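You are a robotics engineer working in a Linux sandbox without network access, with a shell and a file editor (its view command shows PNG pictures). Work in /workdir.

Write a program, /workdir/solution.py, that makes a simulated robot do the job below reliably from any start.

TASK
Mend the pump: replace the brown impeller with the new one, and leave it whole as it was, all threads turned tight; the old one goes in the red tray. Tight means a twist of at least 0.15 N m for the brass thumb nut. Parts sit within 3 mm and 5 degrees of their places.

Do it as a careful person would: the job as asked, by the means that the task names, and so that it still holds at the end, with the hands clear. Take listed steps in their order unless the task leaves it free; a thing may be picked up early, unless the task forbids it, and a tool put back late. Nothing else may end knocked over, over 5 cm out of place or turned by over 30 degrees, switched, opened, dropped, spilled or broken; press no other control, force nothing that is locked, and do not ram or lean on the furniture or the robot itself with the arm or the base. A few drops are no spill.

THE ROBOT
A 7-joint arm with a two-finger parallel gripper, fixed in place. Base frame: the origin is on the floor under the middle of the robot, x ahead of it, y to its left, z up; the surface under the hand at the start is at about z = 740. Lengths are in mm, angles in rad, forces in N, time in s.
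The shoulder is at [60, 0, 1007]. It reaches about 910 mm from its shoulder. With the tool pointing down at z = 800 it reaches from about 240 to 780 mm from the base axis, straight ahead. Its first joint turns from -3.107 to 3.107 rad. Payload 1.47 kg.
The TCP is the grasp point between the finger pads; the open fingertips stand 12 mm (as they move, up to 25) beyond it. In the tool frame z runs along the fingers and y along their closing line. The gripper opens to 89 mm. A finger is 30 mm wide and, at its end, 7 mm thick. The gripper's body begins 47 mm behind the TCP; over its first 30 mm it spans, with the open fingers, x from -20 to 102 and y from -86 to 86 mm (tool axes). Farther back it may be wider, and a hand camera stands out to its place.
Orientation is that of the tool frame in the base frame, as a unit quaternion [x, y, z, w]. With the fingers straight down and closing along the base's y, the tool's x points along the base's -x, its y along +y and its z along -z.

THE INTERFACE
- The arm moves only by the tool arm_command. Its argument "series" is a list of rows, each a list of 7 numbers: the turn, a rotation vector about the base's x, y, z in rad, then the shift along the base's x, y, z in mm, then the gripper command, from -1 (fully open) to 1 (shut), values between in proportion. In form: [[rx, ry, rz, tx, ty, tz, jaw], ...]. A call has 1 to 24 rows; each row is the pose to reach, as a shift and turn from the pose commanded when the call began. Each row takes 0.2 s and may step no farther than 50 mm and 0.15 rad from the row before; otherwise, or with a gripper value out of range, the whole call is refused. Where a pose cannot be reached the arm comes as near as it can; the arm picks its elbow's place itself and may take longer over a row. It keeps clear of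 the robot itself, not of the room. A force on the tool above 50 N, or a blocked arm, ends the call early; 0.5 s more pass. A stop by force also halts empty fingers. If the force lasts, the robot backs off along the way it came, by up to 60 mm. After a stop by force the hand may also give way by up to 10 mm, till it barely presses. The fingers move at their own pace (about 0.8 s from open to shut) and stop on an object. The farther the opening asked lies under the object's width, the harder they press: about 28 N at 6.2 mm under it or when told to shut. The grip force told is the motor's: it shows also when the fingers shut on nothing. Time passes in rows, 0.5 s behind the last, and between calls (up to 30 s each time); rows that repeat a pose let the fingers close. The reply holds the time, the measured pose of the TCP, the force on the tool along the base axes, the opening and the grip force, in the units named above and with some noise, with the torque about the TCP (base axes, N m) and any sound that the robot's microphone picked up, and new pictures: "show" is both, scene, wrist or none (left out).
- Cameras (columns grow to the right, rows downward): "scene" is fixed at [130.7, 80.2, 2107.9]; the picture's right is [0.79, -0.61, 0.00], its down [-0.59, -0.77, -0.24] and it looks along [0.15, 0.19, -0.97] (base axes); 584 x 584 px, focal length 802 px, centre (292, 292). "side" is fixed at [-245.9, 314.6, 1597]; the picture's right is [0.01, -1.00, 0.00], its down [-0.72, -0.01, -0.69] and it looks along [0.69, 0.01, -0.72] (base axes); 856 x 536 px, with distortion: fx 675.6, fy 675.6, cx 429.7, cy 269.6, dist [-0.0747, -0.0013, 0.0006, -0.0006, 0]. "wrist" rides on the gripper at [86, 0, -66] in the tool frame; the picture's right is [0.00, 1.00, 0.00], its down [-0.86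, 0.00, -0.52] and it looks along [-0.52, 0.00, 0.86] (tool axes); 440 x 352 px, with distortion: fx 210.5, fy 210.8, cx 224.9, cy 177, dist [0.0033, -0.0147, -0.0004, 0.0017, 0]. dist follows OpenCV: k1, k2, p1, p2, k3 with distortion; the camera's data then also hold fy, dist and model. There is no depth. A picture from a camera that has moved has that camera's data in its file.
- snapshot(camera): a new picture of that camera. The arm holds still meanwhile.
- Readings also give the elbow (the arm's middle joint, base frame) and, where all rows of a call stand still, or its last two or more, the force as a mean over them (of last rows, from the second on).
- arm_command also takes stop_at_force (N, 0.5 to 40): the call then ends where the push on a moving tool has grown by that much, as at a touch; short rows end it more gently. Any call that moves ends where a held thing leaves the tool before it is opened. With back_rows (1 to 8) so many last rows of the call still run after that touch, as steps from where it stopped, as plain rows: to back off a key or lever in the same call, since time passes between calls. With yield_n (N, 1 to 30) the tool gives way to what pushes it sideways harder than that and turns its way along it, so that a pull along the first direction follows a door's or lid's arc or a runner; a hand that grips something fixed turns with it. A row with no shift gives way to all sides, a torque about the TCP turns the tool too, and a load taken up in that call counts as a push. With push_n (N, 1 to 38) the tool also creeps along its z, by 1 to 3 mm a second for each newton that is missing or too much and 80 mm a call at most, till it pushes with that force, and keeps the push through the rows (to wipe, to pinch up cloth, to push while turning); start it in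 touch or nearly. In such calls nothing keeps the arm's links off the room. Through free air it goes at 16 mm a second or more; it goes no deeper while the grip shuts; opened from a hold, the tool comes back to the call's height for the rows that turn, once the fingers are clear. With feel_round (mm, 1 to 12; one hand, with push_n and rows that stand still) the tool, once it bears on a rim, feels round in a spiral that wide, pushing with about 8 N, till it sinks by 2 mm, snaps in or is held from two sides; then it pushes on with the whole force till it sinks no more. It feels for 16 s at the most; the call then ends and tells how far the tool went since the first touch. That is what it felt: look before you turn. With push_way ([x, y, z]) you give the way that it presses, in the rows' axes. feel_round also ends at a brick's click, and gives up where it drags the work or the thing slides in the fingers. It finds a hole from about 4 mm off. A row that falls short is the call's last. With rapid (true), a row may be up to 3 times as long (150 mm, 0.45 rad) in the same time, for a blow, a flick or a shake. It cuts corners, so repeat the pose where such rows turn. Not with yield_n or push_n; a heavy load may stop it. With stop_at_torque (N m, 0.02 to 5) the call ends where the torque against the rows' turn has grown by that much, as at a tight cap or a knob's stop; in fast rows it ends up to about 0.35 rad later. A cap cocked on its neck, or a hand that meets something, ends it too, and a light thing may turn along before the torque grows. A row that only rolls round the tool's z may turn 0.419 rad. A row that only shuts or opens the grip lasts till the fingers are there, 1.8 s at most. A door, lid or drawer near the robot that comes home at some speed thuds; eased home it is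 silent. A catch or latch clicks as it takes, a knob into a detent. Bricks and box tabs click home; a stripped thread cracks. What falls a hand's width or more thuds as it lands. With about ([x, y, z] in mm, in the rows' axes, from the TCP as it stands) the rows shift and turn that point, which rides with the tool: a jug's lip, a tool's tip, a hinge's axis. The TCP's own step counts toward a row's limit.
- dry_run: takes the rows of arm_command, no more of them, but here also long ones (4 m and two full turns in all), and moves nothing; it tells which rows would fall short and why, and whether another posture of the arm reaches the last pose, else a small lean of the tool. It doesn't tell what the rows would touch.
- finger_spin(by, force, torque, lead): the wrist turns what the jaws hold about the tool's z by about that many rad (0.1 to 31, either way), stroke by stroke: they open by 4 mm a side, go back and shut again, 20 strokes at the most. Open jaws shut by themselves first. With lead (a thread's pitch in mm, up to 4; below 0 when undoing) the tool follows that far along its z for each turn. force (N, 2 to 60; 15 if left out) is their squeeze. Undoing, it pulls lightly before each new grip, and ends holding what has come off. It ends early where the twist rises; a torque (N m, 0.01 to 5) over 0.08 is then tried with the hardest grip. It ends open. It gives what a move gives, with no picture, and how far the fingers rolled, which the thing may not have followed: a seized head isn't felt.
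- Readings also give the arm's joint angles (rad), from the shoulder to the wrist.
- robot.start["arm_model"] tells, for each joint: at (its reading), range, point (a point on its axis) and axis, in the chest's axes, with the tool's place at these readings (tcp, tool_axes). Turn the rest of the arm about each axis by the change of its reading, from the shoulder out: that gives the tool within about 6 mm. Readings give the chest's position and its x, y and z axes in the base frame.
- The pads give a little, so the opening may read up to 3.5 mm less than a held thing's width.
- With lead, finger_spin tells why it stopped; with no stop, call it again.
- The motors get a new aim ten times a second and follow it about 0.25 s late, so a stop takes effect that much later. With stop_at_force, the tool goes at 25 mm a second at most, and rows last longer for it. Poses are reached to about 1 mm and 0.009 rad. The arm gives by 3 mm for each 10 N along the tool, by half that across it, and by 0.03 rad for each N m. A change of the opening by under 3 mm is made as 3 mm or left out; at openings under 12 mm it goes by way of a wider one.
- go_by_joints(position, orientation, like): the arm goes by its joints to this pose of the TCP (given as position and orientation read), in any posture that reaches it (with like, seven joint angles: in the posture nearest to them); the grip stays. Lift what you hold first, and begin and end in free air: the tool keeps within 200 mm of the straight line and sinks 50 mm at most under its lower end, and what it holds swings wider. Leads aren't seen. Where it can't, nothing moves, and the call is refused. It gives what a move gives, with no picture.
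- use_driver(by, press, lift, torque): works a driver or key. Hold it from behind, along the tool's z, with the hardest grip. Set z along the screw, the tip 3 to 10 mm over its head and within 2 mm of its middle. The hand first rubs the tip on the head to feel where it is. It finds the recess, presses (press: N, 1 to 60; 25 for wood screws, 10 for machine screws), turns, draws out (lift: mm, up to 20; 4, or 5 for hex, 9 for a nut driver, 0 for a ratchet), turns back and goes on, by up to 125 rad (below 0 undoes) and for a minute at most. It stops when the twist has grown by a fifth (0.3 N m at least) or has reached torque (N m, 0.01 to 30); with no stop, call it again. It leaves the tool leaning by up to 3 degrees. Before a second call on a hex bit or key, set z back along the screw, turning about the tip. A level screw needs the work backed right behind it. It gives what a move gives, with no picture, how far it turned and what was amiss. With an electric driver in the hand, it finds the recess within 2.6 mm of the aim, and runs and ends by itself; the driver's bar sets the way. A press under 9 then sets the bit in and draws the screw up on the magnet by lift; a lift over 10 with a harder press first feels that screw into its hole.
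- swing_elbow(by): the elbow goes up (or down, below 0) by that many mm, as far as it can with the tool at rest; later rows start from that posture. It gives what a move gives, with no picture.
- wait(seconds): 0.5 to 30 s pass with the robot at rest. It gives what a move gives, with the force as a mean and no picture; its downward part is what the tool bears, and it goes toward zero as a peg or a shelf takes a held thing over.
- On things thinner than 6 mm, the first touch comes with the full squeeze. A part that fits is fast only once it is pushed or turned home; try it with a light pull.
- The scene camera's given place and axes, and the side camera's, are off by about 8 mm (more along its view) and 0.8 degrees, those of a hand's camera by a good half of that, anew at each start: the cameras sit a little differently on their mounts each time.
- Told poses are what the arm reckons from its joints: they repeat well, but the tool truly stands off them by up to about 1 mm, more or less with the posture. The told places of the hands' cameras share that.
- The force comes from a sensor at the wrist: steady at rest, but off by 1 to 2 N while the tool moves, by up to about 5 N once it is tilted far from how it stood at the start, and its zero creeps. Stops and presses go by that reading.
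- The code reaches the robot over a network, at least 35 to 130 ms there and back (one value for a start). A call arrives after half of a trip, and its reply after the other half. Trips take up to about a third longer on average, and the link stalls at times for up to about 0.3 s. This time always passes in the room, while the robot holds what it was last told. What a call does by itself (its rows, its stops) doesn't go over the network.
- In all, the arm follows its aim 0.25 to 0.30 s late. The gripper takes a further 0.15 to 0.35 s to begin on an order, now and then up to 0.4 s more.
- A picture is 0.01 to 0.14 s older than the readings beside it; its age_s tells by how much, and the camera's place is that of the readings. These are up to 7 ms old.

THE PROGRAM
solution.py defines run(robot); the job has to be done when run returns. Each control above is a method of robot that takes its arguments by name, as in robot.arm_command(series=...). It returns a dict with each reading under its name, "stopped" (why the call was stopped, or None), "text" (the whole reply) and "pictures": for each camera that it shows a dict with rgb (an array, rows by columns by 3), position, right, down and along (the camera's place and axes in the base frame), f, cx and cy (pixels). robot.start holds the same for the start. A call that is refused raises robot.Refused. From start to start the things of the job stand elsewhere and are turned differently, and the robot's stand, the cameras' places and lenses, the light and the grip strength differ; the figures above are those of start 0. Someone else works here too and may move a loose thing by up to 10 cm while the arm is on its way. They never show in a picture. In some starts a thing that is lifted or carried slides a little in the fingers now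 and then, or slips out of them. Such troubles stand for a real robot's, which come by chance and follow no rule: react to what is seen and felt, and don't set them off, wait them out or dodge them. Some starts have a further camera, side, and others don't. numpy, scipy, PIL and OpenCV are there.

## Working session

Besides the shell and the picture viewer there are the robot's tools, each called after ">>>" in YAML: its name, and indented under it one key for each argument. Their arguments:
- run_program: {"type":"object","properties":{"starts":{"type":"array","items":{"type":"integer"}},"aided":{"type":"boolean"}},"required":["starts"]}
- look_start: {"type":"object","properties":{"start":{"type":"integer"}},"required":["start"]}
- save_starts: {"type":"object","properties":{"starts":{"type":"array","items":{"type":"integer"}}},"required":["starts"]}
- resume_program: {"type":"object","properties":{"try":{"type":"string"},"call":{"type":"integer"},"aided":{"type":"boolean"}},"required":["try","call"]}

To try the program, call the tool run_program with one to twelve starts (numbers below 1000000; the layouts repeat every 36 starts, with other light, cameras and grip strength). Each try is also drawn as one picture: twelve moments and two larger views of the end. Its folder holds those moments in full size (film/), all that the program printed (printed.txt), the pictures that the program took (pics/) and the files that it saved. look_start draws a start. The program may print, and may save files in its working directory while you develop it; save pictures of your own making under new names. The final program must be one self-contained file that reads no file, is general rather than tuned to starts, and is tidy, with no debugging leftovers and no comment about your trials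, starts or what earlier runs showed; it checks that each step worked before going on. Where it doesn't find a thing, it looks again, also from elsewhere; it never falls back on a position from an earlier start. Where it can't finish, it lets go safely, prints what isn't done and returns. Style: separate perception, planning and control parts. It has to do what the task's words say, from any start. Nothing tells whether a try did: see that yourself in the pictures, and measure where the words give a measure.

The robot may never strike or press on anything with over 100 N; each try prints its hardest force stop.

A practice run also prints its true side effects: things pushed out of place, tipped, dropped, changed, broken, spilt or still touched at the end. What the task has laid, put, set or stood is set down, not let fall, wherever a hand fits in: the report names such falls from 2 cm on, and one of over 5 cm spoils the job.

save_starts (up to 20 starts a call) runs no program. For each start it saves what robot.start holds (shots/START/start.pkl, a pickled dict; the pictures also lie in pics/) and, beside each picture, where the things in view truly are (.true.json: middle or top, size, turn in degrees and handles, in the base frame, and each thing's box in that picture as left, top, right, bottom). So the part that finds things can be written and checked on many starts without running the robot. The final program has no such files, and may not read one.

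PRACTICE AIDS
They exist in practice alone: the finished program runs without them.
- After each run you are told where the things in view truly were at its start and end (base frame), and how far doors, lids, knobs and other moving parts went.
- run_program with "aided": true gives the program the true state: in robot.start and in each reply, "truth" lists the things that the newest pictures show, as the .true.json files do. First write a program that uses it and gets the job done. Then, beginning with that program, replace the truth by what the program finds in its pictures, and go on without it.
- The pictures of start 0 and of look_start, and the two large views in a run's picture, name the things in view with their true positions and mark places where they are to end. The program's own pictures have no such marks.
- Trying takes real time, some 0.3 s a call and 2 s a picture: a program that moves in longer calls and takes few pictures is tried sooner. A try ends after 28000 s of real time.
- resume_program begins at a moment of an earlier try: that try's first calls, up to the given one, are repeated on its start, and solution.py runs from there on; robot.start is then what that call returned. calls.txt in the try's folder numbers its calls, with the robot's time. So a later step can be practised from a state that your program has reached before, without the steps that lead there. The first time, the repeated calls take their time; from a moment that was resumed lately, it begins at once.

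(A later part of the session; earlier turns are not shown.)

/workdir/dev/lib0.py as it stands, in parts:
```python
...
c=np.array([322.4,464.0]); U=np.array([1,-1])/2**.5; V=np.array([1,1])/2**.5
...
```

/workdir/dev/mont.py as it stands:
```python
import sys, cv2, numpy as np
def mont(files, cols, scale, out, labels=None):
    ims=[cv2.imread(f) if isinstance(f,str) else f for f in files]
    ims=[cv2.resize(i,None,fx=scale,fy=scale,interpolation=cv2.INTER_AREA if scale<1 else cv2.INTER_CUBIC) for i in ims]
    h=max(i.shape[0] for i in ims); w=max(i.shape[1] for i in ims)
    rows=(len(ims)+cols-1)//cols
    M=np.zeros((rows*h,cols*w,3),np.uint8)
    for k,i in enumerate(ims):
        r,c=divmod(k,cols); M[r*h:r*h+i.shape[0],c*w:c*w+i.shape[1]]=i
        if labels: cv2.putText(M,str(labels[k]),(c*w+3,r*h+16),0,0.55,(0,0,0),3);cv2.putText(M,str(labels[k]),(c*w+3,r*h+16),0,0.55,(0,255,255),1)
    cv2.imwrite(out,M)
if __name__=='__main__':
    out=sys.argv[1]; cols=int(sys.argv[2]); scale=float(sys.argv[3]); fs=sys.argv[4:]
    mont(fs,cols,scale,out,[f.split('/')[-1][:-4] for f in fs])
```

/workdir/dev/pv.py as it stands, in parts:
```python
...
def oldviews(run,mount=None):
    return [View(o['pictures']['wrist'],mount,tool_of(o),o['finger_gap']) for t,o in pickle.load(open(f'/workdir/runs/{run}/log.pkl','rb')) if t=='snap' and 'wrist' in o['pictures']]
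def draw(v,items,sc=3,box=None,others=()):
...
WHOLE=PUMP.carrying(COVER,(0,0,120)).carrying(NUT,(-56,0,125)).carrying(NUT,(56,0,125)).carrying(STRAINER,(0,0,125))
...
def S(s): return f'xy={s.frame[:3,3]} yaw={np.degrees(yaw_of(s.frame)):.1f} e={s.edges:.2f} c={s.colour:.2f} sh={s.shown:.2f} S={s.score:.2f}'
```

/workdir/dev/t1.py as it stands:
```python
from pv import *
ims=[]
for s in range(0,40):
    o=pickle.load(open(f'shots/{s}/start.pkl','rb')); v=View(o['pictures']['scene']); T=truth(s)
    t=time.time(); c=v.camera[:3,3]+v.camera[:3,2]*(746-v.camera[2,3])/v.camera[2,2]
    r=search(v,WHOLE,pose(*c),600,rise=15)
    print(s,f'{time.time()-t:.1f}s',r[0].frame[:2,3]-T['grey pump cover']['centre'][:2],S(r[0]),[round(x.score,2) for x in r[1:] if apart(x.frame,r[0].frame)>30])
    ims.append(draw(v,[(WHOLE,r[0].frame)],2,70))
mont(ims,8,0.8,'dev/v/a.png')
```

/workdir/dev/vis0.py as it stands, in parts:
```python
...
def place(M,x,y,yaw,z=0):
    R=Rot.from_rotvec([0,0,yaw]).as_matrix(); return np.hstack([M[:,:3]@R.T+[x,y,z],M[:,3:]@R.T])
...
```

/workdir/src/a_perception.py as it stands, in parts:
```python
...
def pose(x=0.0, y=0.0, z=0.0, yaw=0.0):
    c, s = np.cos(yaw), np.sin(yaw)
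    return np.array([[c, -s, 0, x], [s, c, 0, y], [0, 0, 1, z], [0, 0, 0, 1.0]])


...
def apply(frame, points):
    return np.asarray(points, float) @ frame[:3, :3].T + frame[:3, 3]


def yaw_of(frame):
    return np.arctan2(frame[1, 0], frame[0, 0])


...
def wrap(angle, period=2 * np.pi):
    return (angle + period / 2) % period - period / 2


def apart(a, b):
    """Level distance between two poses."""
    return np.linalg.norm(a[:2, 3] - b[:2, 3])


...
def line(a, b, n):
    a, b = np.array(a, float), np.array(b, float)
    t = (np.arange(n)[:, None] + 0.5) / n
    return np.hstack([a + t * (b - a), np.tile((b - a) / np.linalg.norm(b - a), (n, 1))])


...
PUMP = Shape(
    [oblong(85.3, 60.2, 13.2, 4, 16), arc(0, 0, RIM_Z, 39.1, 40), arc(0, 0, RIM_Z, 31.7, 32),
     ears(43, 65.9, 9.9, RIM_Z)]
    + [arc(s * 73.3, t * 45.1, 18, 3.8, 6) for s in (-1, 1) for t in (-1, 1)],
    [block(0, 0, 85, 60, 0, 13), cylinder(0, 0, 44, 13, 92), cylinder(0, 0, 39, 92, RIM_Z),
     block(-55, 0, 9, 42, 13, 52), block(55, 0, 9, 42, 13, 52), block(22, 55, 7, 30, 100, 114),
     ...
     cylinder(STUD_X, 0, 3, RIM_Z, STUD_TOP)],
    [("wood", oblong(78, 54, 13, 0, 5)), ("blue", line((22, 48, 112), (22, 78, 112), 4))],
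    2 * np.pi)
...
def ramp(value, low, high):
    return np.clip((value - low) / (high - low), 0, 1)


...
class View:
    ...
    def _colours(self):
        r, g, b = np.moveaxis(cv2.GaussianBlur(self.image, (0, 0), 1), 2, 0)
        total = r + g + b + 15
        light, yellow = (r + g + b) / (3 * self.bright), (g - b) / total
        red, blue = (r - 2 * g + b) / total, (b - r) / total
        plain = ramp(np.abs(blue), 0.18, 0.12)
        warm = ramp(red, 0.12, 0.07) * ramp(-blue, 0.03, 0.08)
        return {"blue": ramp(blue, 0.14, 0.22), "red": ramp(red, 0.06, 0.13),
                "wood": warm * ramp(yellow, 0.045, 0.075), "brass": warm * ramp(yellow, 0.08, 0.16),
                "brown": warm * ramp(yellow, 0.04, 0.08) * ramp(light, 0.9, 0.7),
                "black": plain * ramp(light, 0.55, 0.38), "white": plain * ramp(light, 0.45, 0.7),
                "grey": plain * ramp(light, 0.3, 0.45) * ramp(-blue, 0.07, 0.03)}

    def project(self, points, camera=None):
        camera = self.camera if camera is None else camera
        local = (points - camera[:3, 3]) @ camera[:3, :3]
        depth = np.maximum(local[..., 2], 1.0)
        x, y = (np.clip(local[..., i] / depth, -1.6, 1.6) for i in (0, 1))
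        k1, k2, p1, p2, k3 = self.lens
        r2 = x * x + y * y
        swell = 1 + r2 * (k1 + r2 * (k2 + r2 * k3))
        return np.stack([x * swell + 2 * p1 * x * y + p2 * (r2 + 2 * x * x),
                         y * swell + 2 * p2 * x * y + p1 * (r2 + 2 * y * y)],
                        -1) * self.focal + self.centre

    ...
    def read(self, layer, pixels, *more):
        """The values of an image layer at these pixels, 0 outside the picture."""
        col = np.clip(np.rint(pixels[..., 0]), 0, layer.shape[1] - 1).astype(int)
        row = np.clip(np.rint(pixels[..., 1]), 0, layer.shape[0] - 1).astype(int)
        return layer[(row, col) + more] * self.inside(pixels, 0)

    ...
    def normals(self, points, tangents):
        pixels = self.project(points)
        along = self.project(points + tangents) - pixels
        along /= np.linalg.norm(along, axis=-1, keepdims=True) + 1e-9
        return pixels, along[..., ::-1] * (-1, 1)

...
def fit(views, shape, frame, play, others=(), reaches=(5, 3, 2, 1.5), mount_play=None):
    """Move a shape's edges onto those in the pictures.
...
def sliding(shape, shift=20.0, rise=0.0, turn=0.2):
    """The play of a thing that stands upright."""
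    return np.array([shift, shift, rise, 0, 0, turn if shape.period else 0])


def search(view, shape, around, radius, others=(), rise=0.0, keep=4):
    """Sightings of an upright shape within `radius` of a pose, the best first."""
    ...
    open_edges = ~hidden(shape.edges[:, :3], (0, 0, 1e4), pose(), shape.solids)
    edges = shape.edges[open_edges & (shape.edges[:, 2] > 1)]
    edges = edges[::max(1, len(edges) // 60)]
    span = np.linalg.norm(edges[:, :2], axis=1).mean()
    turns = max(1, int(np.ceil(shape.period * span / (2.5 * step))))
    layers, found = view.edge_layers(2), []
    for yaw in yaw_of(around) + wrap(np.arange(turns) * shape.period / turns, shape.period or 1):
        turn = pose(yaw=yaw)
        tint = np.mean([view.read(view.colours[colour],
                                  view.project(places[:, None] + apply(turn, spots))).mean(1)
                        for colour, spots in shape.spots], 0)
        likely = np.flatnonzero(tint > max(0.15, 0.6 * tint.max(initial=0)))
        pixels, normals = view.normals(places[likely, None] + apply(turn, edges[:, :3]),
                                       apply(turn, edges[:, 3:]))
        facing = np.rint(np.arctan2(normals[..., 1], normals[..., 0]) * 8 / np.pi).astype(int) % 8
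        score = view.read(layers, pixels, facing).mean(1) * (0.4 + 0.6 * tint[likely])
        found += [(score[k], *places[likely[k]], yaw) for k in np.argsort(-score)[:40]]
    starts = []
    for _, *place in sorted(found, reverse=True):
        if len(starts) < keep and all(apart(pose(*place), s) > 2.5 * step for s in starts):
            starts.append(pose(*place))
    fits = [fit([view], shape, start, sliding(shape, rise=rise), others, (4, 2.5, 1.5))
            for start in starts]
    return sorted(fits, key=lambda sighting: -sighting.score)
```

```bash
cd /workdir; python3 - <<'E'
import re
s=open('src/a_perception.py').read()
s=s.replace('''line((22, 48, 112), (22, 78, 112), 4))]''','''line((22, 48, 114), (22, 78, 114), 4))]''')
a=s.index('        plain = ramp('); b=s.index('    def project(')
s=s[:a]+'''        plain = ramp(np.abs(blue), 0.13, 0.09)
        warm = ramp(red, 0.1, 0.05) * ramp(-blue, 0.03, 0.07)
        return {"blue": ramp(blue, 0.1, 0.16), "red": ramp(red, 0.05, 0.11),
                "wood": warm * ramp(yellow, 0.025, 0.05),
                "brass": np.maximum(warm * ramp(yellow, 0.06, 0.12), 0.6 * ramp(light, 1.05, 1.15)),
                "brown": warm * ramp(yellow, 0.025, 0.05) * ramp(light, 0.9, 0.7),
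                "black": plain * ramp(light, 0.65, 0.45), "white": plain * ramp(light, 0.45, 0.7),
                "grey": plain * ramp(light, 0.3, 0.45) * ramp(-blue, 0.05, 0.01)}

'''+s[b:]
a=s.index('        tint = np.mean([view.read'); b=s.index('        pixels, normals = view.normals(places[likely')
s=s[:a]+'''        likely, tint = np.arange(len(places)), np.zeros(len(places))
        for k, (colour, spots) in enumerate(shape.spots):
            pixels = view.project(places[likely, None] + apply(turn, spots))
            tint[likely] += view.read(view.colours[colour], pixels).mean(1) / len(shape.spots)
            likely = likely[tint[likely] > 0.3 * (k + 1) / len(shape.spots)]
'''+s[b:]
s=s.replace('''        if len(starts) < keep and all(apart(pose(*place), s) > 2.5 * step for s in starts):
            starts.append(pose(*place))''','''        start = pose(*place)
        if len(starts) < keep and all(apart(start, other) > 2.5 * step
                                      or abs(wrap(place[3] - yaw_of(other))) > 2
                                      for other in starts):
            starts.append(start)''')
open('src/a_perception.py','w').write(s)
E
python3 dev/t1.py | cut -c1-150 | sed 's/np.float64//g'
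cat > dev/t4.py <<'E'
from pv import *
MP=np.array([5,5,5,.01,.01,.01])
ims=[]
for run,c,sh,sel in(('016_start14',(392,605),WHOLE,slice(None)),('016_start30',(392,605),WHOLE,slice(None)),('005_start5',(322,463),WHOLE,slice(0,7)),('011_start5',(324,465),PUMP,slice(2,15)),('011_start5',(324,465),PUMP,slice(2,6))):
    vs=oldviews(run)[sel]; t=time.time()
    r=search(vs[0],sh,pose(c[0]+10,c[1]-10,746,-np.pi/4),40,rise=8)[0]; print(run,len(vs),S(r))
    F=r.frame.copy(); F[2,3]=746
    r=fit(vs,sh,F,sliding(sh),reaches=(16,12,8,5,3,2,1.5,1.5),mount_play=MP)
    M=np.linalg.inv(vs[0].told)@vs[0].camera; print('   ',S(r),M[:3,3],np.degrees(Rotation.from_matrix(M[:3,:3]).as_rotvec()),f'{time.time()-t:.1f}s')
    for v in vs: 
        q=fit([v],sh,r.frame,sliding(sh),reaches=(3,2,1.5)); q2=fit([v],sh,r.frame,sliding(sh,rise=5),reaches=(3,2,1.5)); print('      ',q.frame[:3,3]-r.frame[:3,3],round(np.degrees(yaw_of(q.frame)-yaw_of(r.frame)),2),round(q.edges,2),round(q.colour,2),q2.frame[:3,3]-r.frame[:3,3])
    ims+=[draw(v,[(sh,r.frame)],2,(80,10,380,290)) for v in vs[:3]]
mont(ims[:12],3,1,'dev/v/a.png')
E
python3 dev/t4.py
```

```text
0 2.2s [ 5.25 -0.38] xy=[327.25 462.62 726.78] yaw=-44.9 e=0.85 c=1.00 sh=0.60 S=0.85 []
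1 2.5s [-2.98  2.89] xy=[213.02 571.89 743.82] yaw=-44.3 e=0.83 c=0.99 sh=0.59 S=0.83 []
2 2.4s [-11.57  -9.34] xy=[310.43 453.66 740.77] yaw=-45.1 e=0.82 c=1.00 sh=0.60 S=0.82 []
3 2.6s [ 2.22 -4.04] xy=[359.22 494.96 745.71] yaw=-44.4 e=0.82 c=0.95 sh=0.59 S=0.80 []
4 2.6s [ 2.04 -9.78] xy=[359.04 559.22 736.69] yaw=-45.0 e=0.92 c=0.89 sh=0.64 S=0.86 []
5 2.3s [14.29  3.93] xy=[336.29 466.93 753.51] yaw=-44.4 e=0.75 c=0.93 sh=0.59 S=0.72 []
6 2.1s [7.59 0.5 ] xy=[329.59 605.5  745.96] yaw=-44.5 e=0.85 c=0.77 sh=0.60 S=0.73 []
7 2.1s [-4.34 -9.16] xy=[281.66 630.84 737.45] yaw=-44.8 e=0.86 c=0.93 sh=0.60 S=0.82 []
8 2.5s [3.99 5.19] xy=[395.99 468.19 753.87] yaw=-44.3 e=0.84 c=0.99 sh=0.57 S=0.84 []
9 2.2s [3.75 2.06] xy=[289.75 571.06 741.62] yaw=-45.6 e=0.81 c=0.84 sh=0.59 S=0.73 []
10 2.4s [-2.68 21.42] xy=[354.32 520.42 743.97] yaw=-45.1 e=0.88 c=0.98 sh=0.57 S=0.87 []
11 2.4s [ 1.86 -2.11] xy=[217.86 566.89 753.65] yaw=-44.2 e=0.81 c=0.77 sh=0.60 S=0.70 []
12 2.0s [2.26 1.17] xy=[324.26 606.17 747.28] yaw=-44.1 e=0.83 c=0.89 sh=0.60 S=0.77 []
13 2.6s [ 7.85 -4.6 ] xy=[399.85 529.4  744.98] yaw=-44.7 e=0.79 c=0.88 sh=0.60 S=0.73 []
14 2.0s [-12.4   10.43] xy=[379.6  615.43 729.87] yaw=-44.5 e=0.85 c=1.00 sh=0.60 S=0.85 []
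15 2.3s [ 7.73 -2.66] xy=[435.73 566.34 737.89] yaw=-44.4 e=0.78 c=0.83 sh=0.61 S=0.70 []
16 2.8s [-3.1  -4.23] xy=[388.9  529.77 733.62] yaw=-45.5 e=0.87 c=0.90 sh=0.58 S=0.82 []
17 2.6s [-11.56   5.15] xy=[380.44 539.15 744.08] yaw=-44.6 e=0.89 c=1.00 sh=0.59 S=0.89 []
18 2.2s [11.86 -6.19] xy=[262.86 598.81 746.98] yaw=-45.2 e=0.84 c=1.00 sh=0.60 S=0.84 []
19 2.3s [ 9.92 17.7 ] xy=[366.92 516.7  748.03] yaw=-45.1 e=0.74 c=0.86 sh=0.62 S=0.67 []
20 2.5s [ 5.73 -9.32] xy=[433.73 559.68 748.05] yaw=-45.3 e=0.85 c=0.89 sh=0.59 S=0.79 []
21 2.5s [-1.19 -2.09] xy=[284.81 566.91 735.21] yaw=-44.8 e=0.82 c=0.74 sh=0.60 S=0.70 []
22 2.4s [-13.87  14.13] xy=[272.13 583.13 759.97] yaw=-45.1 e=0.83 c=0.99 sh=0.58 S=0.83 []
23 2.4s [11.77  3.94] xy=[439.77 502.94 758.15] yaw=-45.1 e=0.86 c=1.00 sh=0.57 S=0.86 []
24 2.3s [2.02 0.13] xy=[465.02 534.13 750.27] yaw=-44.7 e=0.84 c=0.87 sh=0.61 S=0.78 []
25 2.7s [3.23 0.21] xy=[325.23 463.21 752.3 ] yaw=-45.3 e=0.85 c=1.00 sh=0.60 S=0.85 []
26 2.5s [22.24 -2.35] xy=[414.24 602.65 746.  ] yaw=-44.9 e=0.83 c=0.94 sh=0.57 S=0.80 []
27 2.0s [26.48  8.04] xy=[418.48 542.04 746.24] yaw=-45.8 e=0.87 c=0.89 sh=0.60 S=0.81 [(0.28)]
28 2.2s [-2.32  3.75] xy=[248.68 537.75 741.76] yaw=-45.5 e=0.87 c=0.96 sh=0.61 S=0.85 []
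29 2.4s [-2.97 -9.09] xy=[283.03 559.91 742.81] yaw=-44.4 e=0.81 c=0.83 sh=0.59 S=0.72 []
30 2.1s [ 1.96 20.85] xy=[393.96 625.85 757.83] yaw=-44.6 e=0.81 c=0.75 sh=0.60 S=0.69 []
31 2.1s [13.99  2.16] xy=[299.99 571.16 732.83] yaw=-45.5 e=0.84 c=0.66 sh=0.60 S=0.67 []
32 2.6s [7.92 2.83] xy=[470.92 536.83 765.89] yaw=-44.4 e=0.85 c=1.00 sh=0.58 S=0.85 []
33 2.3s [-0.23  3.24] xy=[356.77 502.24 752.01] yaw=-44.7 e=0.89 c=1.00 sh=0.59 S=0.89 []
34 2.5s [13.1 -7.8] xy=[299.1  491.2  737.21] yaw=-45.9 e=0.86 c=0.93 sh=0.60 S=0.82 []
35 2.5s [-11.01   3.38] xy=[416.99 502.38 758.34] yaw=-45.6 e=0.84 c=1.00 sh=0.58 S=0.84 []
36 1.7s [0.19 6.19] xy=[322.19 469.19 746.16] yaw=-45.7 e=0.85 c=0.86 sh=0.60 S=0.78 []
37 2.3s [ 1.48 -4.07] xy=[217.48 564.93 745.  ] yaw=-44.8 e=0.90 c=0.84 sh=0.63 S=0.81 [(0.17)]
38 2.7s [ -5.52 -13.83] xy=[316.48 449.17 727.87] yaw=-45.8 e=0.79 c=0.77 sh=0.61 S=0.68 []
39 1.9s [-11.4   15.81] xy=[345.6  514.81 752.97] yaw=-45.3 e=0.80 c=0.94 sh=0.61 S=0.77 []
016_start14 4 xy=[382.97 606.27 746.45] yaw=-44.7 e=0.86 c=0.98 sh=0.49 S=0.85
    xy=[394.82 599.26 746.  ] yaw=-66.4 e=0.86 c=0.95 sh=0.50 S=0.83 [33.17 11.7   8.76] [ -0.26 -11.11  18.57] 0.6s
       [-0.2  -0.06  0.  ] 0.03 0.9 0.98 [-0.09 -0.23 -0.44]
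       [ 0.17 -0.13  0.  ] -0.03 0.83 0.96 [ 0.29 -0.1   0.45]
       [ 0.04 -0.02  0.  ] -0.08 0.89 0.91 [ 0.04 -0.03  0.02]
       [0.01 0.25 0.  ] -0.03 0.83 0.94 [-0.07  0.19  0.23]
016_start30 4 xy=[394.98 611.23 752.96] yaw=-45.3 e=0.89 c=0.93 sh=0.49 S=0.85
    xy=[392.81 605.   746.  ] yaw=-45.1 e=0.86 c=0.90 sh=0.50 S=0.81 [-5.58 -0.15  7.25] [ 0.28 -0.13 -0.32] 0.5s
       [ 0.03 -0.    0.  ] -0.05 0.9 0.93 [-0.01  0.02  0.15]
       [0.   0.01 0.  ] -0.08 0.84 0.95 [0.06 0.08 0.29]
       [-0.04  0.05  0.  ] 0.01 0.85 0.79 [-0.05  0.09 -0.14]
       [-0.02 -0.13  0.  ] 0.17 0.86 0.93 [ 0.01 -0.03 -0.19]
005_start5 7 xy=[324.8  462.74 741.57] yaw=-44.6 e=0.85 c=0.90 sh=0.53 S=0.80
    xy=[321.34 463.26 746.  ] yaw=-44.9 e=0.84 c=0.95 sh=0.50 S=0.81 [-2.56 -0.51 -5.49] [0.05 0.17 0.47] 0.6s
       [-0.3   0.39  0.  ] -0.01 0.87 0.9 [-0.2   0.3  -0.39]
       [-0.15 -0.12  0.  ] -0.09 0.86 0.96 [-0.1  -0.16 -0.16]
       [0.2 0.1 0. ] 0.06 0.83 0.98 [ 0.15  0.06 -0.15]
       [0.04 0.16 0.  ] -0.15 0.87 0.91 [0.05 0.15 0.05]
       [0.08 0.1  0.  ] -0.05 0.81 0.95 [ 0.07 -0.04  0.3 ]
       [-0.04 -0.3   0.  ] 0.01 0.82 0.99 [-0.04 -0.33 -0.05]
       [-0.08 -0.16  0.  ] -0.04 0.83 0.99 [-0.06 -0.16  0.03]
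011_start5 13 xy=[327.68 465.42 741.8 ] yaw=-44.2 e=0.83 c=0.92 sh=0.80 S=0.79
    xy=[324.3  465.93 746.  ] yaw=-44.8 e=0.86 c=0.91 sh=0.73 S=0.81 [-2.74 -0.1  -5.53] [0.16 0.21 0.5 ] 0.7s
       [-0.42  0.38  0.  ] 0.03 0.86 0.94 [-0.53  0.47  0.28]
       [ 0.09 -0.05  0.  ] -0.05 0.85 0.99 [ 0.07 -0.03  0.11]
       [-0.12 -0.1   0.  ] -0.05 0.89 0.87 [-0.11 -0.01  0.35]
       [0.1  0.14 0.  ] -0.01 0.79 0.81 [0.08 0.26 0.15]
       [-0.03  0.1   0.  ] -0.05 0.93 0.97 [-0.1   0.03 -0.16]
       [ 0.02 -0.27  0.  ] 0.03 0.83 0.92 [ 0.02 -0.27  0.03]
       [-0.13  0.04  0.  ] -0.01 0.91 0.94 [-0.01  0.07  0.37]
       [-0.04  0.02  0.  ] 0.22 0.86 0.91 [-0.06 -0.04 -0.48]
       [ 0.11 -0.38  0.  ] 0.02 0.9 0.97 [ 0.16 -0.43  0.2 ]
       [ 0.15 -0.16  0.  ] -0.09 0.92 0.89 [ 0.16 -0.16  0.01]
       [-0.    0.25  0.  ] 0.14 0.87 0.87 [ 0.02  0.33 -0.2 ]
       [0.33 0.13 0.  ] -0.1 0.79 0.88 [ 0.34  0.13 -0.04]
       [-0.17  0.5   0.  ] 0.06 0.9 1.0 [-0.03  0.71  0.29]
011_start5 4 xy=[327.68 465.42 741.8 ] yaw=-44.2 e=0.83 c=0.92 sh=0.80 S=0.79
    xy=[324.03 465.76 746.  ] yaw=-44.7 e=0.84 c=0.90 sh=0.71 S=0.80 [-3.26 -0.38 -5.48] [0.02 0.31 0.41] 0.4s
       [-0.17  0.24  0.  ] 0.07 0.85 0.94 [-0.22  0.28  0.14]
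       [ 0.13 -0.17  0.  ] -0.01 0.85 0.99 [ 0.13 -0.17 -0.01]
       [-0.09 -0.15  0.  ] 0.02 0.9 0.87 [-0.07 -0.09  0.29]
       [0.05 0.12 0.  ] 0.02 0.81 0.83 [ 0.09  0.03 -0.27]
```

View /workdir/dev/v/a.png

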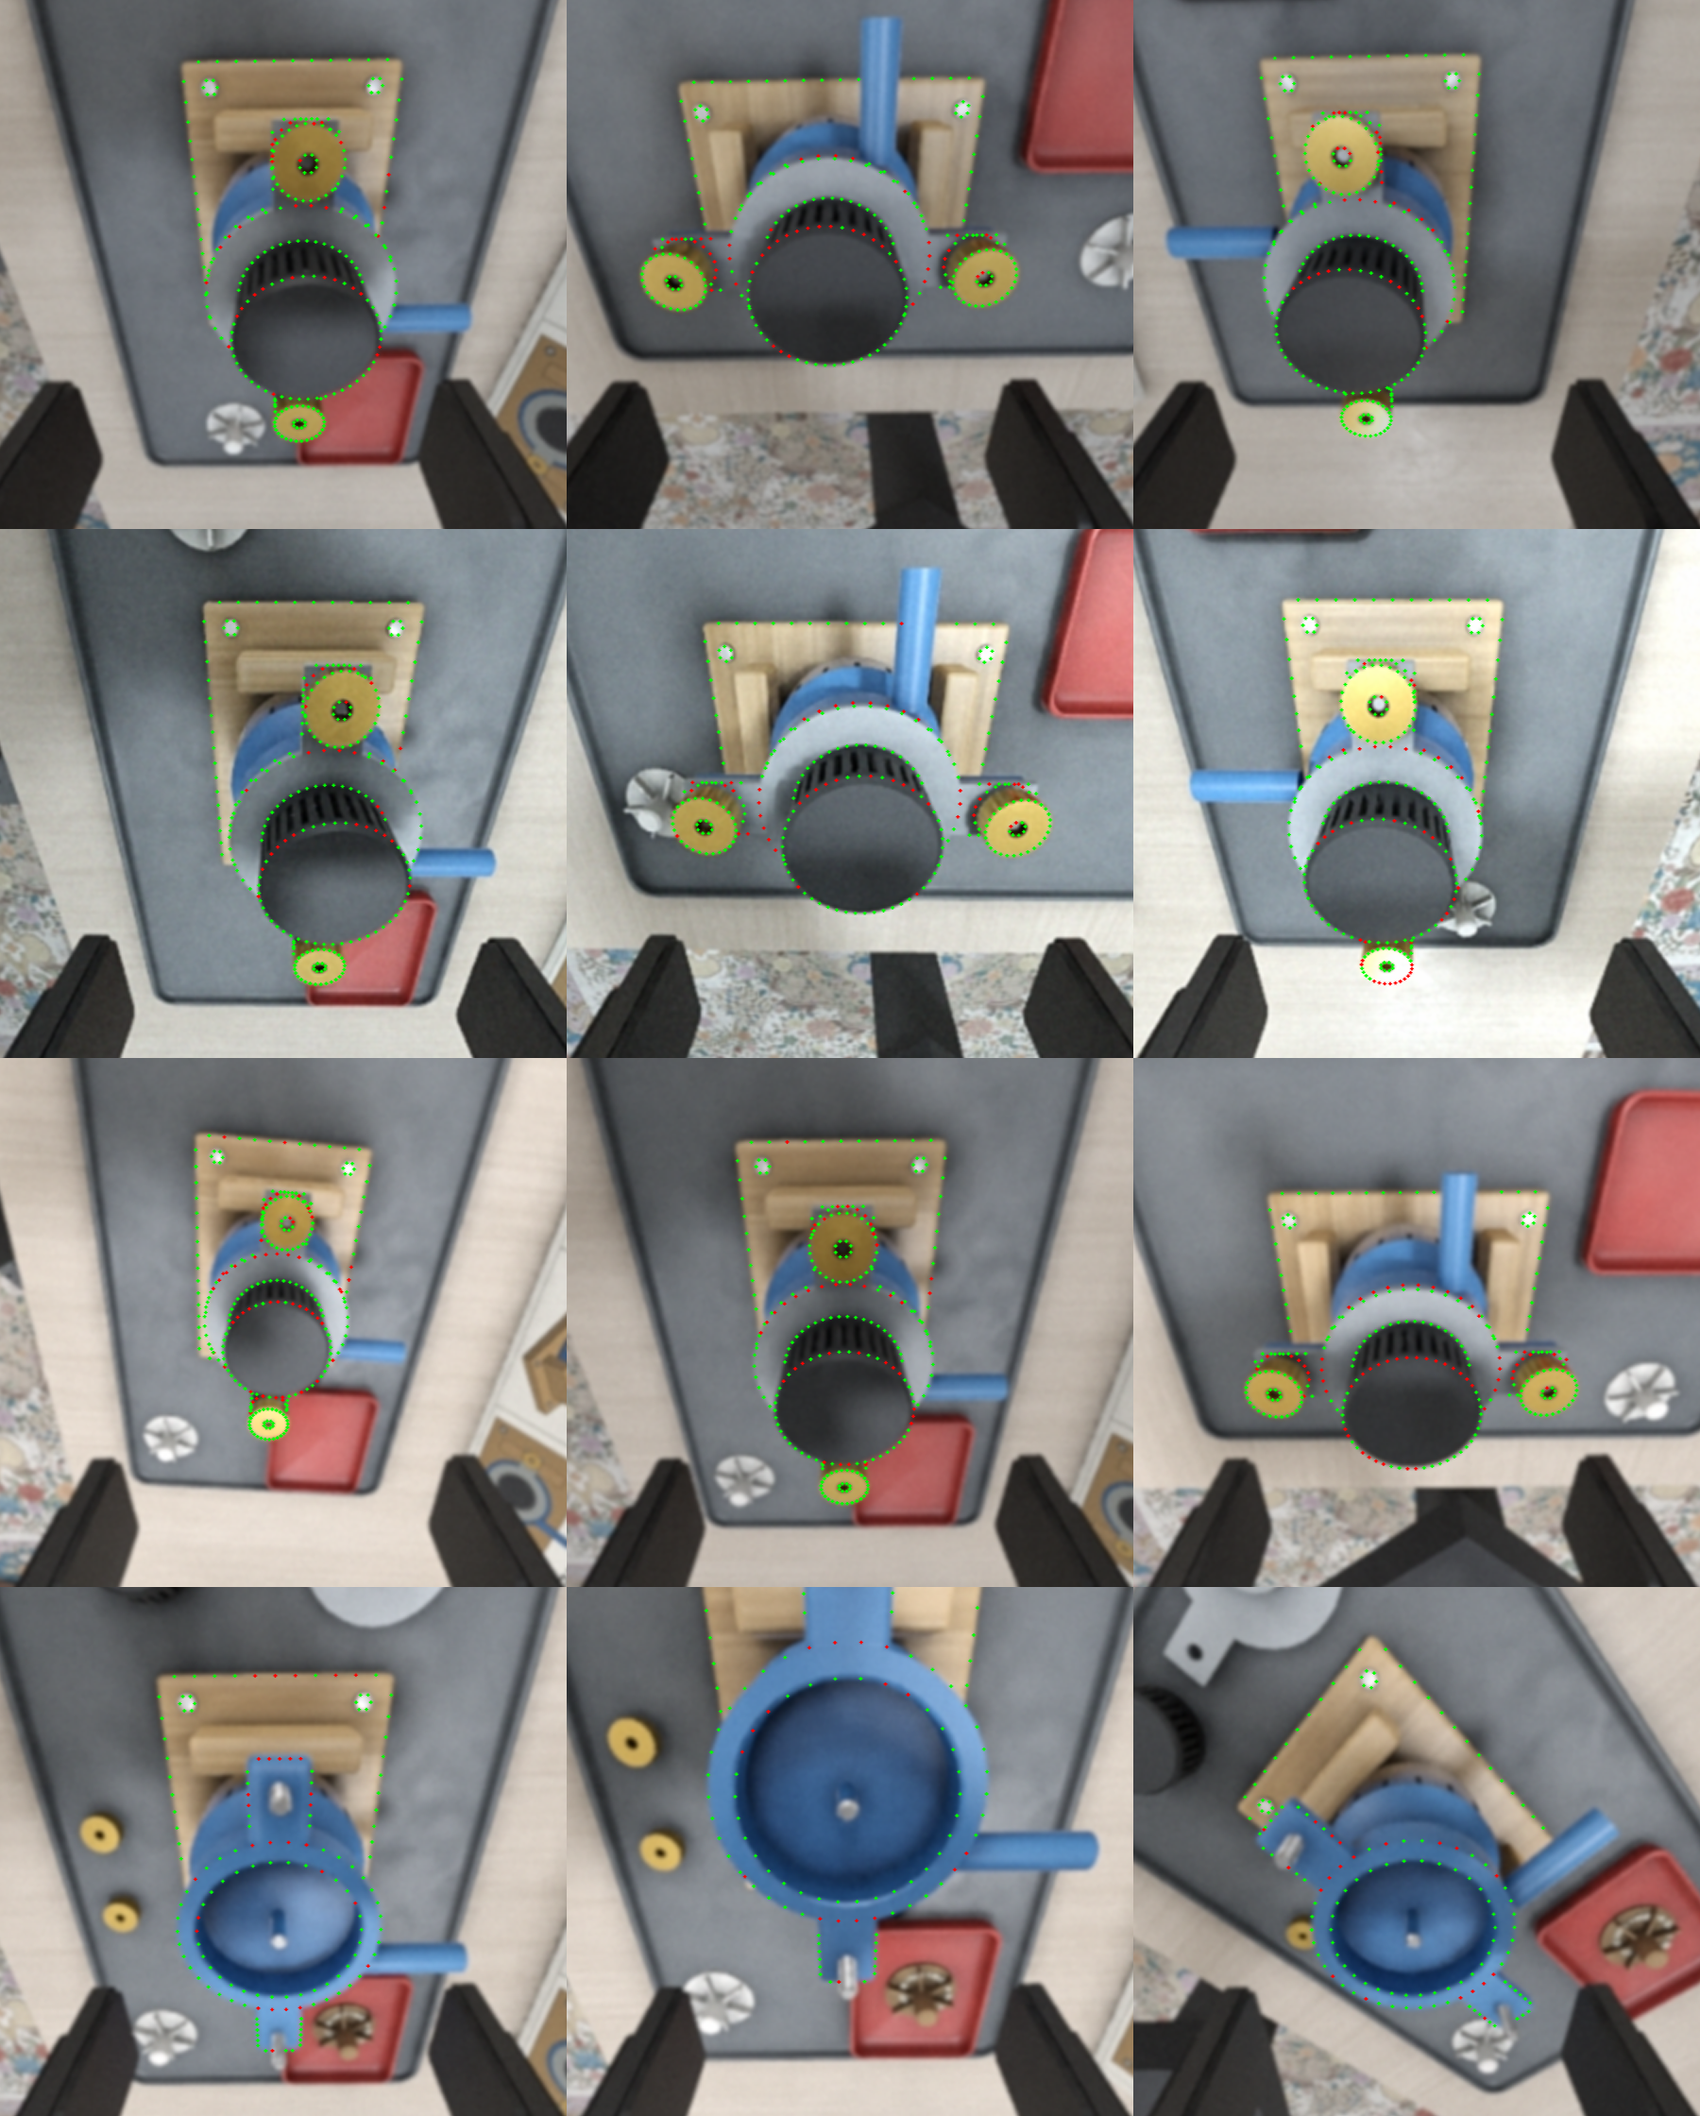

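```bash
cd /workdir; for f in 5 6 9 10 11; do echo "--- e$f"; cat dev/e$f.py; done; grep -n "" runs/009_start5/printed.txt | sed 's/ z=\[[^]]*\]//' | cut -c1-210 | head -50
```

```text
--- e5
def run(robot):
    a=A(robot); a.jaw=a.jaw_for(16.5)
    t0=time.time()
    byj(a,P(56,-60,960),down(D(135)),[1.0,0.2,0,1.8,0,1.1,-1.3])
    a.go(P(60,-105,960)); a.go(P(60,-105,782)); a.snap()
    a.go(P(60,-105,765),step=2,stop_at_force=3,tag='set')
    grip(a,40); a.go(P(60,-105,810)); a.snap(); a.go(P(60,-105,950))
    byj(a,P(-56,0,930),down(D(-105)),[1.1,0.2,0,1.8,0,1.1,2.9])
    a.go(P(-56,0,898),gap=34,step=10,hold=2); a.snap()
    print('T',time.time()-t0)
    for k in range(9):
        grip(a,16)
        try: roll(a,5.4,dz=5.4/6.283*1.0)
        except robot.Refused as e:
            print(e); roll(a,5.4)
        p=a.cp.copy()
        a.go(p+[0,0,2],hold=2,tag='pull')
        print('T',time.time()-t0)
        if a.o['ft_force'][2]>-2: break
        a.go(p,tag='back')
        grip(a,33); roll(a,-5.4)
    a.snap()
    a.save()
--- e6
def run(robot):
    a=A(robot); a.jaw=a.jaw_for(16)
    a.go(a.p+[0,0,40]); 
    byj(a,P(-20,-70,960),down(D(135)),[1.0,0.2,0,1.8,0,1.1,-1.3])
    a.go(P(0,-105,960)); a.go(P(0,-105,780))
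    a.go(P(0,-105,765),step=2,stop_at_force=3,tag='set')
    grip(a,40); a.go(P(0,-105,950))
    a.go(P(0,0,930),down(D(135)),gap=50); a.snap()
    a.go(P(0,0,930),down(D(45))); a.snap()
    a.go(P(0,0,899),step=10,hold=1); a.snap()
    grip(a,26)
    for k in range(1,5):
        a.go(P(0,0,899+k*2),hold=2,stop_at_force=20,tag='pull')
    a.go(P(0,0,925),step=5); a.snap(); a.go(P(0,0,960)); a.snap(); a.snap('side')
    a.go(P(-140,50,960),down(D(135)));a.go(P(-140,50,790)); a.snap()
    a.go(P(-140,50,765),step=2,stop_at_force=3,tag='set'); a.snap()
    grip(a,50); a.go(P(-140,50,820)); a.snap(); a.go(P(-140,50,950)); 
    a.go(P(0,0,930),down(D(135))); a.snap()
    a.go(P(0,0,930),down(D(45))); a.snap()
    a.go(P(0,-60,900),down(D(45))); a.snap()
    a.go(P(0,0,930),down(D(45)),gap=32)
    a.go(P(0,0,892),step=10,hold=1); a.snap()
    grip(a,10)
    for k in range(1,8):
        a.go(P(0,0,892+k*2),hold=2,stop_at_force=20,tag='pull')
    a.go(P(0,0,925),step=5); a.snap(); a.go(P(0,0,960)); a.snap(); a.snap('side')
    a.save()
--- e9
def run(robot):
    a=A(robot); a.jaw=1
    still(a,5,'grip')
    for f in (10,15,20,25,30,38):
        still(a,15,f'push{f}',push_n=f,yield_n=2)
    still(a,15,f'push1',push_n=1)
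    a.go(a.cp+[0,0,1],hold=2,tag='pull')
    a.go(a.cp+[0,0,1],hold=2,tag='pull')
    a.go(a.cp+[0,0,1],hold=2,tag='pull')
    a.snap()
    a.save()
--- e10
def run(robot):
    a=A(robot); a.jaw=1; c[:]=[324.32,465.9]
    for off in ((1.5,0),(0,-2),(-1,1)):
        t=time.time()
        a.go(P(*off,916),down(D(45)))
        a.go(a.cp-[0,0,8],step=1.5,stop_at_force=2,tag='down')
        still(a,5,'feel',push_n=8,feel_round=4); print(time.time()-t)
        a.go(a.cp+[0,0,916-a.p[2]],step=5,tag='up')
    a.go(P(0,0,940)); a.snap()
    a.save()
--- e11
def run(robot):
    a=A(robot); a.jaw=a.jaw_for(16)
    s=np.array([283.0,503.6,0])
    a.go(s+[0,0,915],step=5)
    for off in ((0,0),(1.5,0),(-1,-1),(0,2)):
        a.go(s+[*off,914])
        a.go(a.cp-[0,0,14],step=1.5,stop_at_force=2,tag='down')
        still(a,5,'feel',push_n=5,feel_round=3)
        if off==(0,2): break
        a.go(a.cp+[0,0,914-a.p[2]],step=5,tag='up')
    a.snap()
    roll(a,-5.0,dz=0,tag='first',push_n=3); a.sync()
    a.go(a.cp+[0,0,2],hold=2,tag='pull'); a.go(a.cp-[0,0,2])
    for k in range(9):
        grip(a,33); roll(a,5.0,tag='back'); grip(a,16)
        roll(a,-5.0,dz=-5/6.283,stop_at_torque=0.08,step=0.3)
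        if a.o['stopped']: break
    still(a,3); grip(a,33); still(a,3)
    a.go(R=down(D(90))); grip(a,0); still(a,3)
    for k in range(12):
        roll(a,-0.05,tag='tight'); still(a,3)
        if abs(a.o['wrist_torque'][2])>0.3: break
    a.snap()
    a.save()
1:go_by_joints: t=234.0 p=[319.4 382.  959.9] phi=135.3 F=[-0.3, -0.3, -0.4] T=[0.03, -0.03, 0.0] gap=22.9 ff=16.8 q=[0.639, -0.017, 0.335, 2.082, 0.003, 1.077, -1.389] stop=None
2:go: t=235.0 p=[290.  347.1 959.5] phi=135.3 F=[-0.6, -0.2, -0.7] T=[0.01, -0.07, -0.01] gap=22.9 ff=17.4 q=[0.642, -0.176, 0.328, 2.243, 0.061, 1.066, -1.426] stop=None
3:go: t=236.5 p=[290.1 347.1 782.1] phi=135.3 F=[-0.2, 0.0, -0.4] T=[-0.02, -0.02, 0.0] gap=22.9 ff=17.3 q=[0.644, 0.183, 0.332, 2.445, -0.126, 0.527, -1.283] stop=None
4:set: t=238.3 p=[290.5 347.2 774.5] phi=135.3 F=[-0.2, -0.5, 0.5] T=[0.01, 0.0, 0.0] gap=22.9 ff=17.9 q=[0.648, 0.208, 0.325, 2.443, -0.143, 0.506, -1.269] stop=stopped in row 6: the force on the tool changed 
5:      stopped in row 6: the force on the tool changed by as much as was asked; the commanded pose now lies on the row's line, as far along as the tool got
6:grip: t=239.7 p=[290.5 347.2 774.5] phi=135.3 F=[0.0, -0.2, -0.2] T=[0.02, 0.01, 0.0] gap=40.0 ff=0.1 q=[0.648, 0.208, 0.325, 2.443, -0.143, 0.506, -1.269] stop=None
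7:      mean force: [0.04, -0.14, -0.1]
8:go: t=240.4 p=[289.9 346.8 810.2] phi=135.3 F=[-0.2, -0.3, -0.1] T=[0.04, -0.01, -0.01] gap=40.0 ff=0.1 q=[0.627, 0.103, 0.356, 2.436, -0.07, 0.609, -1.323] stop=None
9:go: t=241.9 p=[290.3 347.2 950. ] phi=135.3 F=[-0.1, -0.2, -0.4] T=[0.03, -0.01, -0.01] gap=40.0 ff=0.1 q=[0.616, -0.168, 0.356, 2.262, 0.063, 1.037, -1.426] stop=None
10:go_by_joints: t=247.6 p=[282.7 503.9 930.1] phi=-105.1 F=[0.0, -0.2, -0.1] T=[0.02, 0.01, -0.01] gap=40.0 ff=0.0 q=[1.152, 0.298, 0.002, 1.766, 0.003, 1.075, 2.986] stop=None
11:go: t=249.3 p=[283.  503.6 897.9] phi=-105.1 F=[-0.1, -0.2, -0.2] T=[0.03, -0.01, 0.0] gap=33.9 ff=0.2 q=[1.15, 0.333, 0.003, 1.815, 0.002, 0.993, 2.985] stop=None
12:      mean force: [-0.14, -0.19, -0.24]
13:T 16.119019031524658
14:grip: t=250.5 p=[282.7 503.7 898. ] phi=-105.0 F=[-0.2, -0.2, 0.0] T=[0.07, 0.05, -0.02] gap=22.9 ff=21.7 q=[1.15, 0.333, 0.003, 1.815, 0.003, 0.993, 2.985] stop=None
15:      mean force: [-0.25, -0.19, 0.03]
16:roll: t=253.9 p=[283.1 503.3 898.8] phi=-155.6 F=[0.2, -0.7, 0.0] T=[0.02, 0.03, 0.0] gap=22.9 ff=21.5 q=[0.482, 0.438, 0.775, 1.808, -0.353, 1.035, -2.176] stop=None
17:pull: t=255.1 p=[283.1 503.3 898.8] phi=-155.7 F=[0.4, 0.6, -4.9] T=[0.05, 0.01, 0.02] gap=22.9 ff=22.2 q=[0.483, 0.436, 0.773, 1.808, -0.353, 1.035, -2.175] stop=None
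18:      mean force: [0.56, 0.93, -4.31]
19:T 31.973965644836426
20:back: t=255.8 p=[283.1 503.3 898.8] phi=-155.7 F=[-0.3, -1.1, -0.1] T=[-0.01, 0.03, 0.02] gap=22.9 ff=21.6 q=[0.483, 0.438, 0.773, 1.808, -0.353, 1.035, -2.173] stop=None
21:grip: t=256.8 p=[283.1 503.5 898.9] phi=-155.8 F=[-0.1, -0.1, 0.0] T=[0.01, 0.0, 0.0] gap=33.1 ff=0.0 q=[0.483, 0.438, 0.773, 1.808, -0.353, 1.035, -2.173] stop=None
22:      mean force: [-0.1, -0.42, -0.32]
23:roll: t=260.2 p=[283.3 503.1 898.4] phi=-105.3 F=[-0.3, 0.1, 0.0] T=[-0.02, -0.03, -0.01] gap=33.1 ff=0.0 q=[1.147, 0.332, 0.007, 1.815, 0.0, 0.997, 2.99] stop=None
24:grip: t=262.0 p=[282.8 503.3 898.8] phi=-105.0 F=[-0.2, 0.0, -0.3] T=[0.0, 0.0, -0.01] gap=22.9 ff=22.1 q=[1.147, 0.33, 0.007, 1.815, -0.002, 0.995, 2.988] stop=None
25:      mean force: [-0.21, 0.07, -0.22]
26:roll: t=265.4 p=[282.7 503.2 899.8] phi=-155.5 F=[-0.3, 0.2, 0.0] T=[-0.02, -0.02, 0.02] gap=22.9 ff=21.4 q=[0.489, 0.438, 0.768, 1.803, -0.347, 1.042, -2.182] stop=None
27:pull: t=266.5 p=[282.7 503.2 899.8] phi=-155.8 F=[0.1, 1.2, -5.2] T=[-0.01, -0.01, 0.01] gap=22.9 ff=22.1 q=[0.49, 0.438, 0.766, 1.801, -0.347, 1.045, -2.178] stop=None
28:      mean force: [0.22, 1.67, -4.7]
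29:T 56.33351135253906
30:back: t=267.3 p=[282.7 503.2 899.8] phi=-155.8 F=[-0.5, -0.4, 0.0] T=[-0.09, -0.04, -0.01] gap=22.9 ff=21.2 q=[0.49, 0.438, 0.766, 1.799, -0.349, 1.045, -2.176] stop=None
31:grip: t=268.5 p=[282.7 503.2 899.8] phi=-155.8 F=[0.0, 0.0, -0.1] T=[-0.01, 0.01, 0.0] gap=32.8 ff=0.1 q=[0.492, 0.438, 0.766, 1.799, -0.349, 1.045, -2.176] stop=None
32:      mean force: [-0.14, -0.14, -0.3]
33:roll: t=271.9 p=[283.4 503.7 899.9] phi=-105.4 F=[-0.6, -0.2, 0.1] T=[0.03, -0.07, -0.01] gap=32.8 ff=0.1 q=[1.147, 0.328, 0.005, 1.817, 0.0, 0.993, 2.993] stop=None
34:grip: t=273.2 p=[283.  503.8 899.8] phi=-104.8 F=[-0.5, -0.1, -0.2] T=[0.03, -0.01, -0.01] gap=22.3 ff=22.6 q=[1.147, 0.328, 0.009, 1.817, -0.002, 0.993, 2.983] stop=None
35:      mean force: [-0.34, -0.08, -0.1]
36:roll: t=276.6 p=[283.1 503.5 900.6] phi=-155.3 F=[-0.4, -0.3, -0.1] T=[0.03, -0.01, -0.02] gap=22.3 ff=21.8 q=[0.496, 0.436, 0.759, 1.799, -0.344, 1.045, -2.187] stop=None
37:pull: t=277.8 p=[283.1 503.5 900.6] phi=-155.4 F=[0.1, 0.8, -5.1] T=[0.06, 0.0, 0.02] gap=22.3 ff=21.2 q=[0.496, 0.435, 0.759, 1.799, -0.344, 1.045, -2.185] stop=None
38:      mean force: [0.27, 1.16, -4.48]
39:T 80.56888771057129
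40:back: t=278.5 p=[283.1 503.5 900.6] phi=-155.4 F=[-0.3, -1.1, 0.1] T=[0.0, 0.05, 0.02] gap=22.3 ff=21.8 q=[0.497, 0.435, 0.759, 1.799, -0.344, 1.045, -2.185] stop=None
41:grip: t=279.7 p=[283.1 503.6 900.7] phi=-155.4 F=[0.2, 0.0, 0.1] T=[0.0, 0.04, 0.0] gap=32.5 ff=0.1 q=[0.497, 0.435, 0.759, 1.799, -0.344, 1.045, -2.185] stop=None
42:      mean force: [-0.03, -0.41, -0.26]
43:roll: t=283.1 p=[282.9 503.5 901.1] phi=-105.2 F=[0.1, -0.2, -0.1] T=[0.03, 0.03, 0.0] gap=32.5 ff=0.1 q=[1.152, 0.328, 0.002, 1.813, 0.0, 0.998, 2.99] stop=None
44:grip: t=284.4 p=[283.  503.3 901. ] phi=-105.1 F=[-0.1, -0.1, 0.0] T=[0.02, 0.02, -0.01] gap=22.9 ff=21.7 q=[1.15, 0.328, 0.003, 1.813, 0.0, 0.998, 2.988] stop=None
45:      mean force: [-0.23, -0.12, 0.06]
46:roll: t=287.8 p=[282.8 503.4 901.8] phi=-155.4 F=[0.0, 0.0, -0.2] T=[-0.02, 0.02, -0.01] gap=22.9 ff=21.5 q=[0.499, 0.431, 0.757, 1.799, -0.34, 1.045, -2.189] stop=None
47:pull: t=289.0 p=[282.8 503.4 901.8] phi=-155.5 F=[0.3, 0.9, -5.3] T=[0.01, 0.0, 0.02] gap=22.9 ff=21.1 q=[0.499, 0.429, 0.756, 1.801, -0.339, 1.045, -2.187] stop=None
48:      mean force: [0.47, 1.31, -4.77]
49:T 101.01264834403992
50:back: t=289.8 p=[282.8 503.4 901.8] phi=-155.5 F=[-0.3, -0.9, -0.3] T=[-0.05, 0.02, 0.02] gap=22.9 ff=21.9 q=[0.499, 0.431, 0.756, 1.799, -0.339, 1.045, -2.187] stop=None
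```

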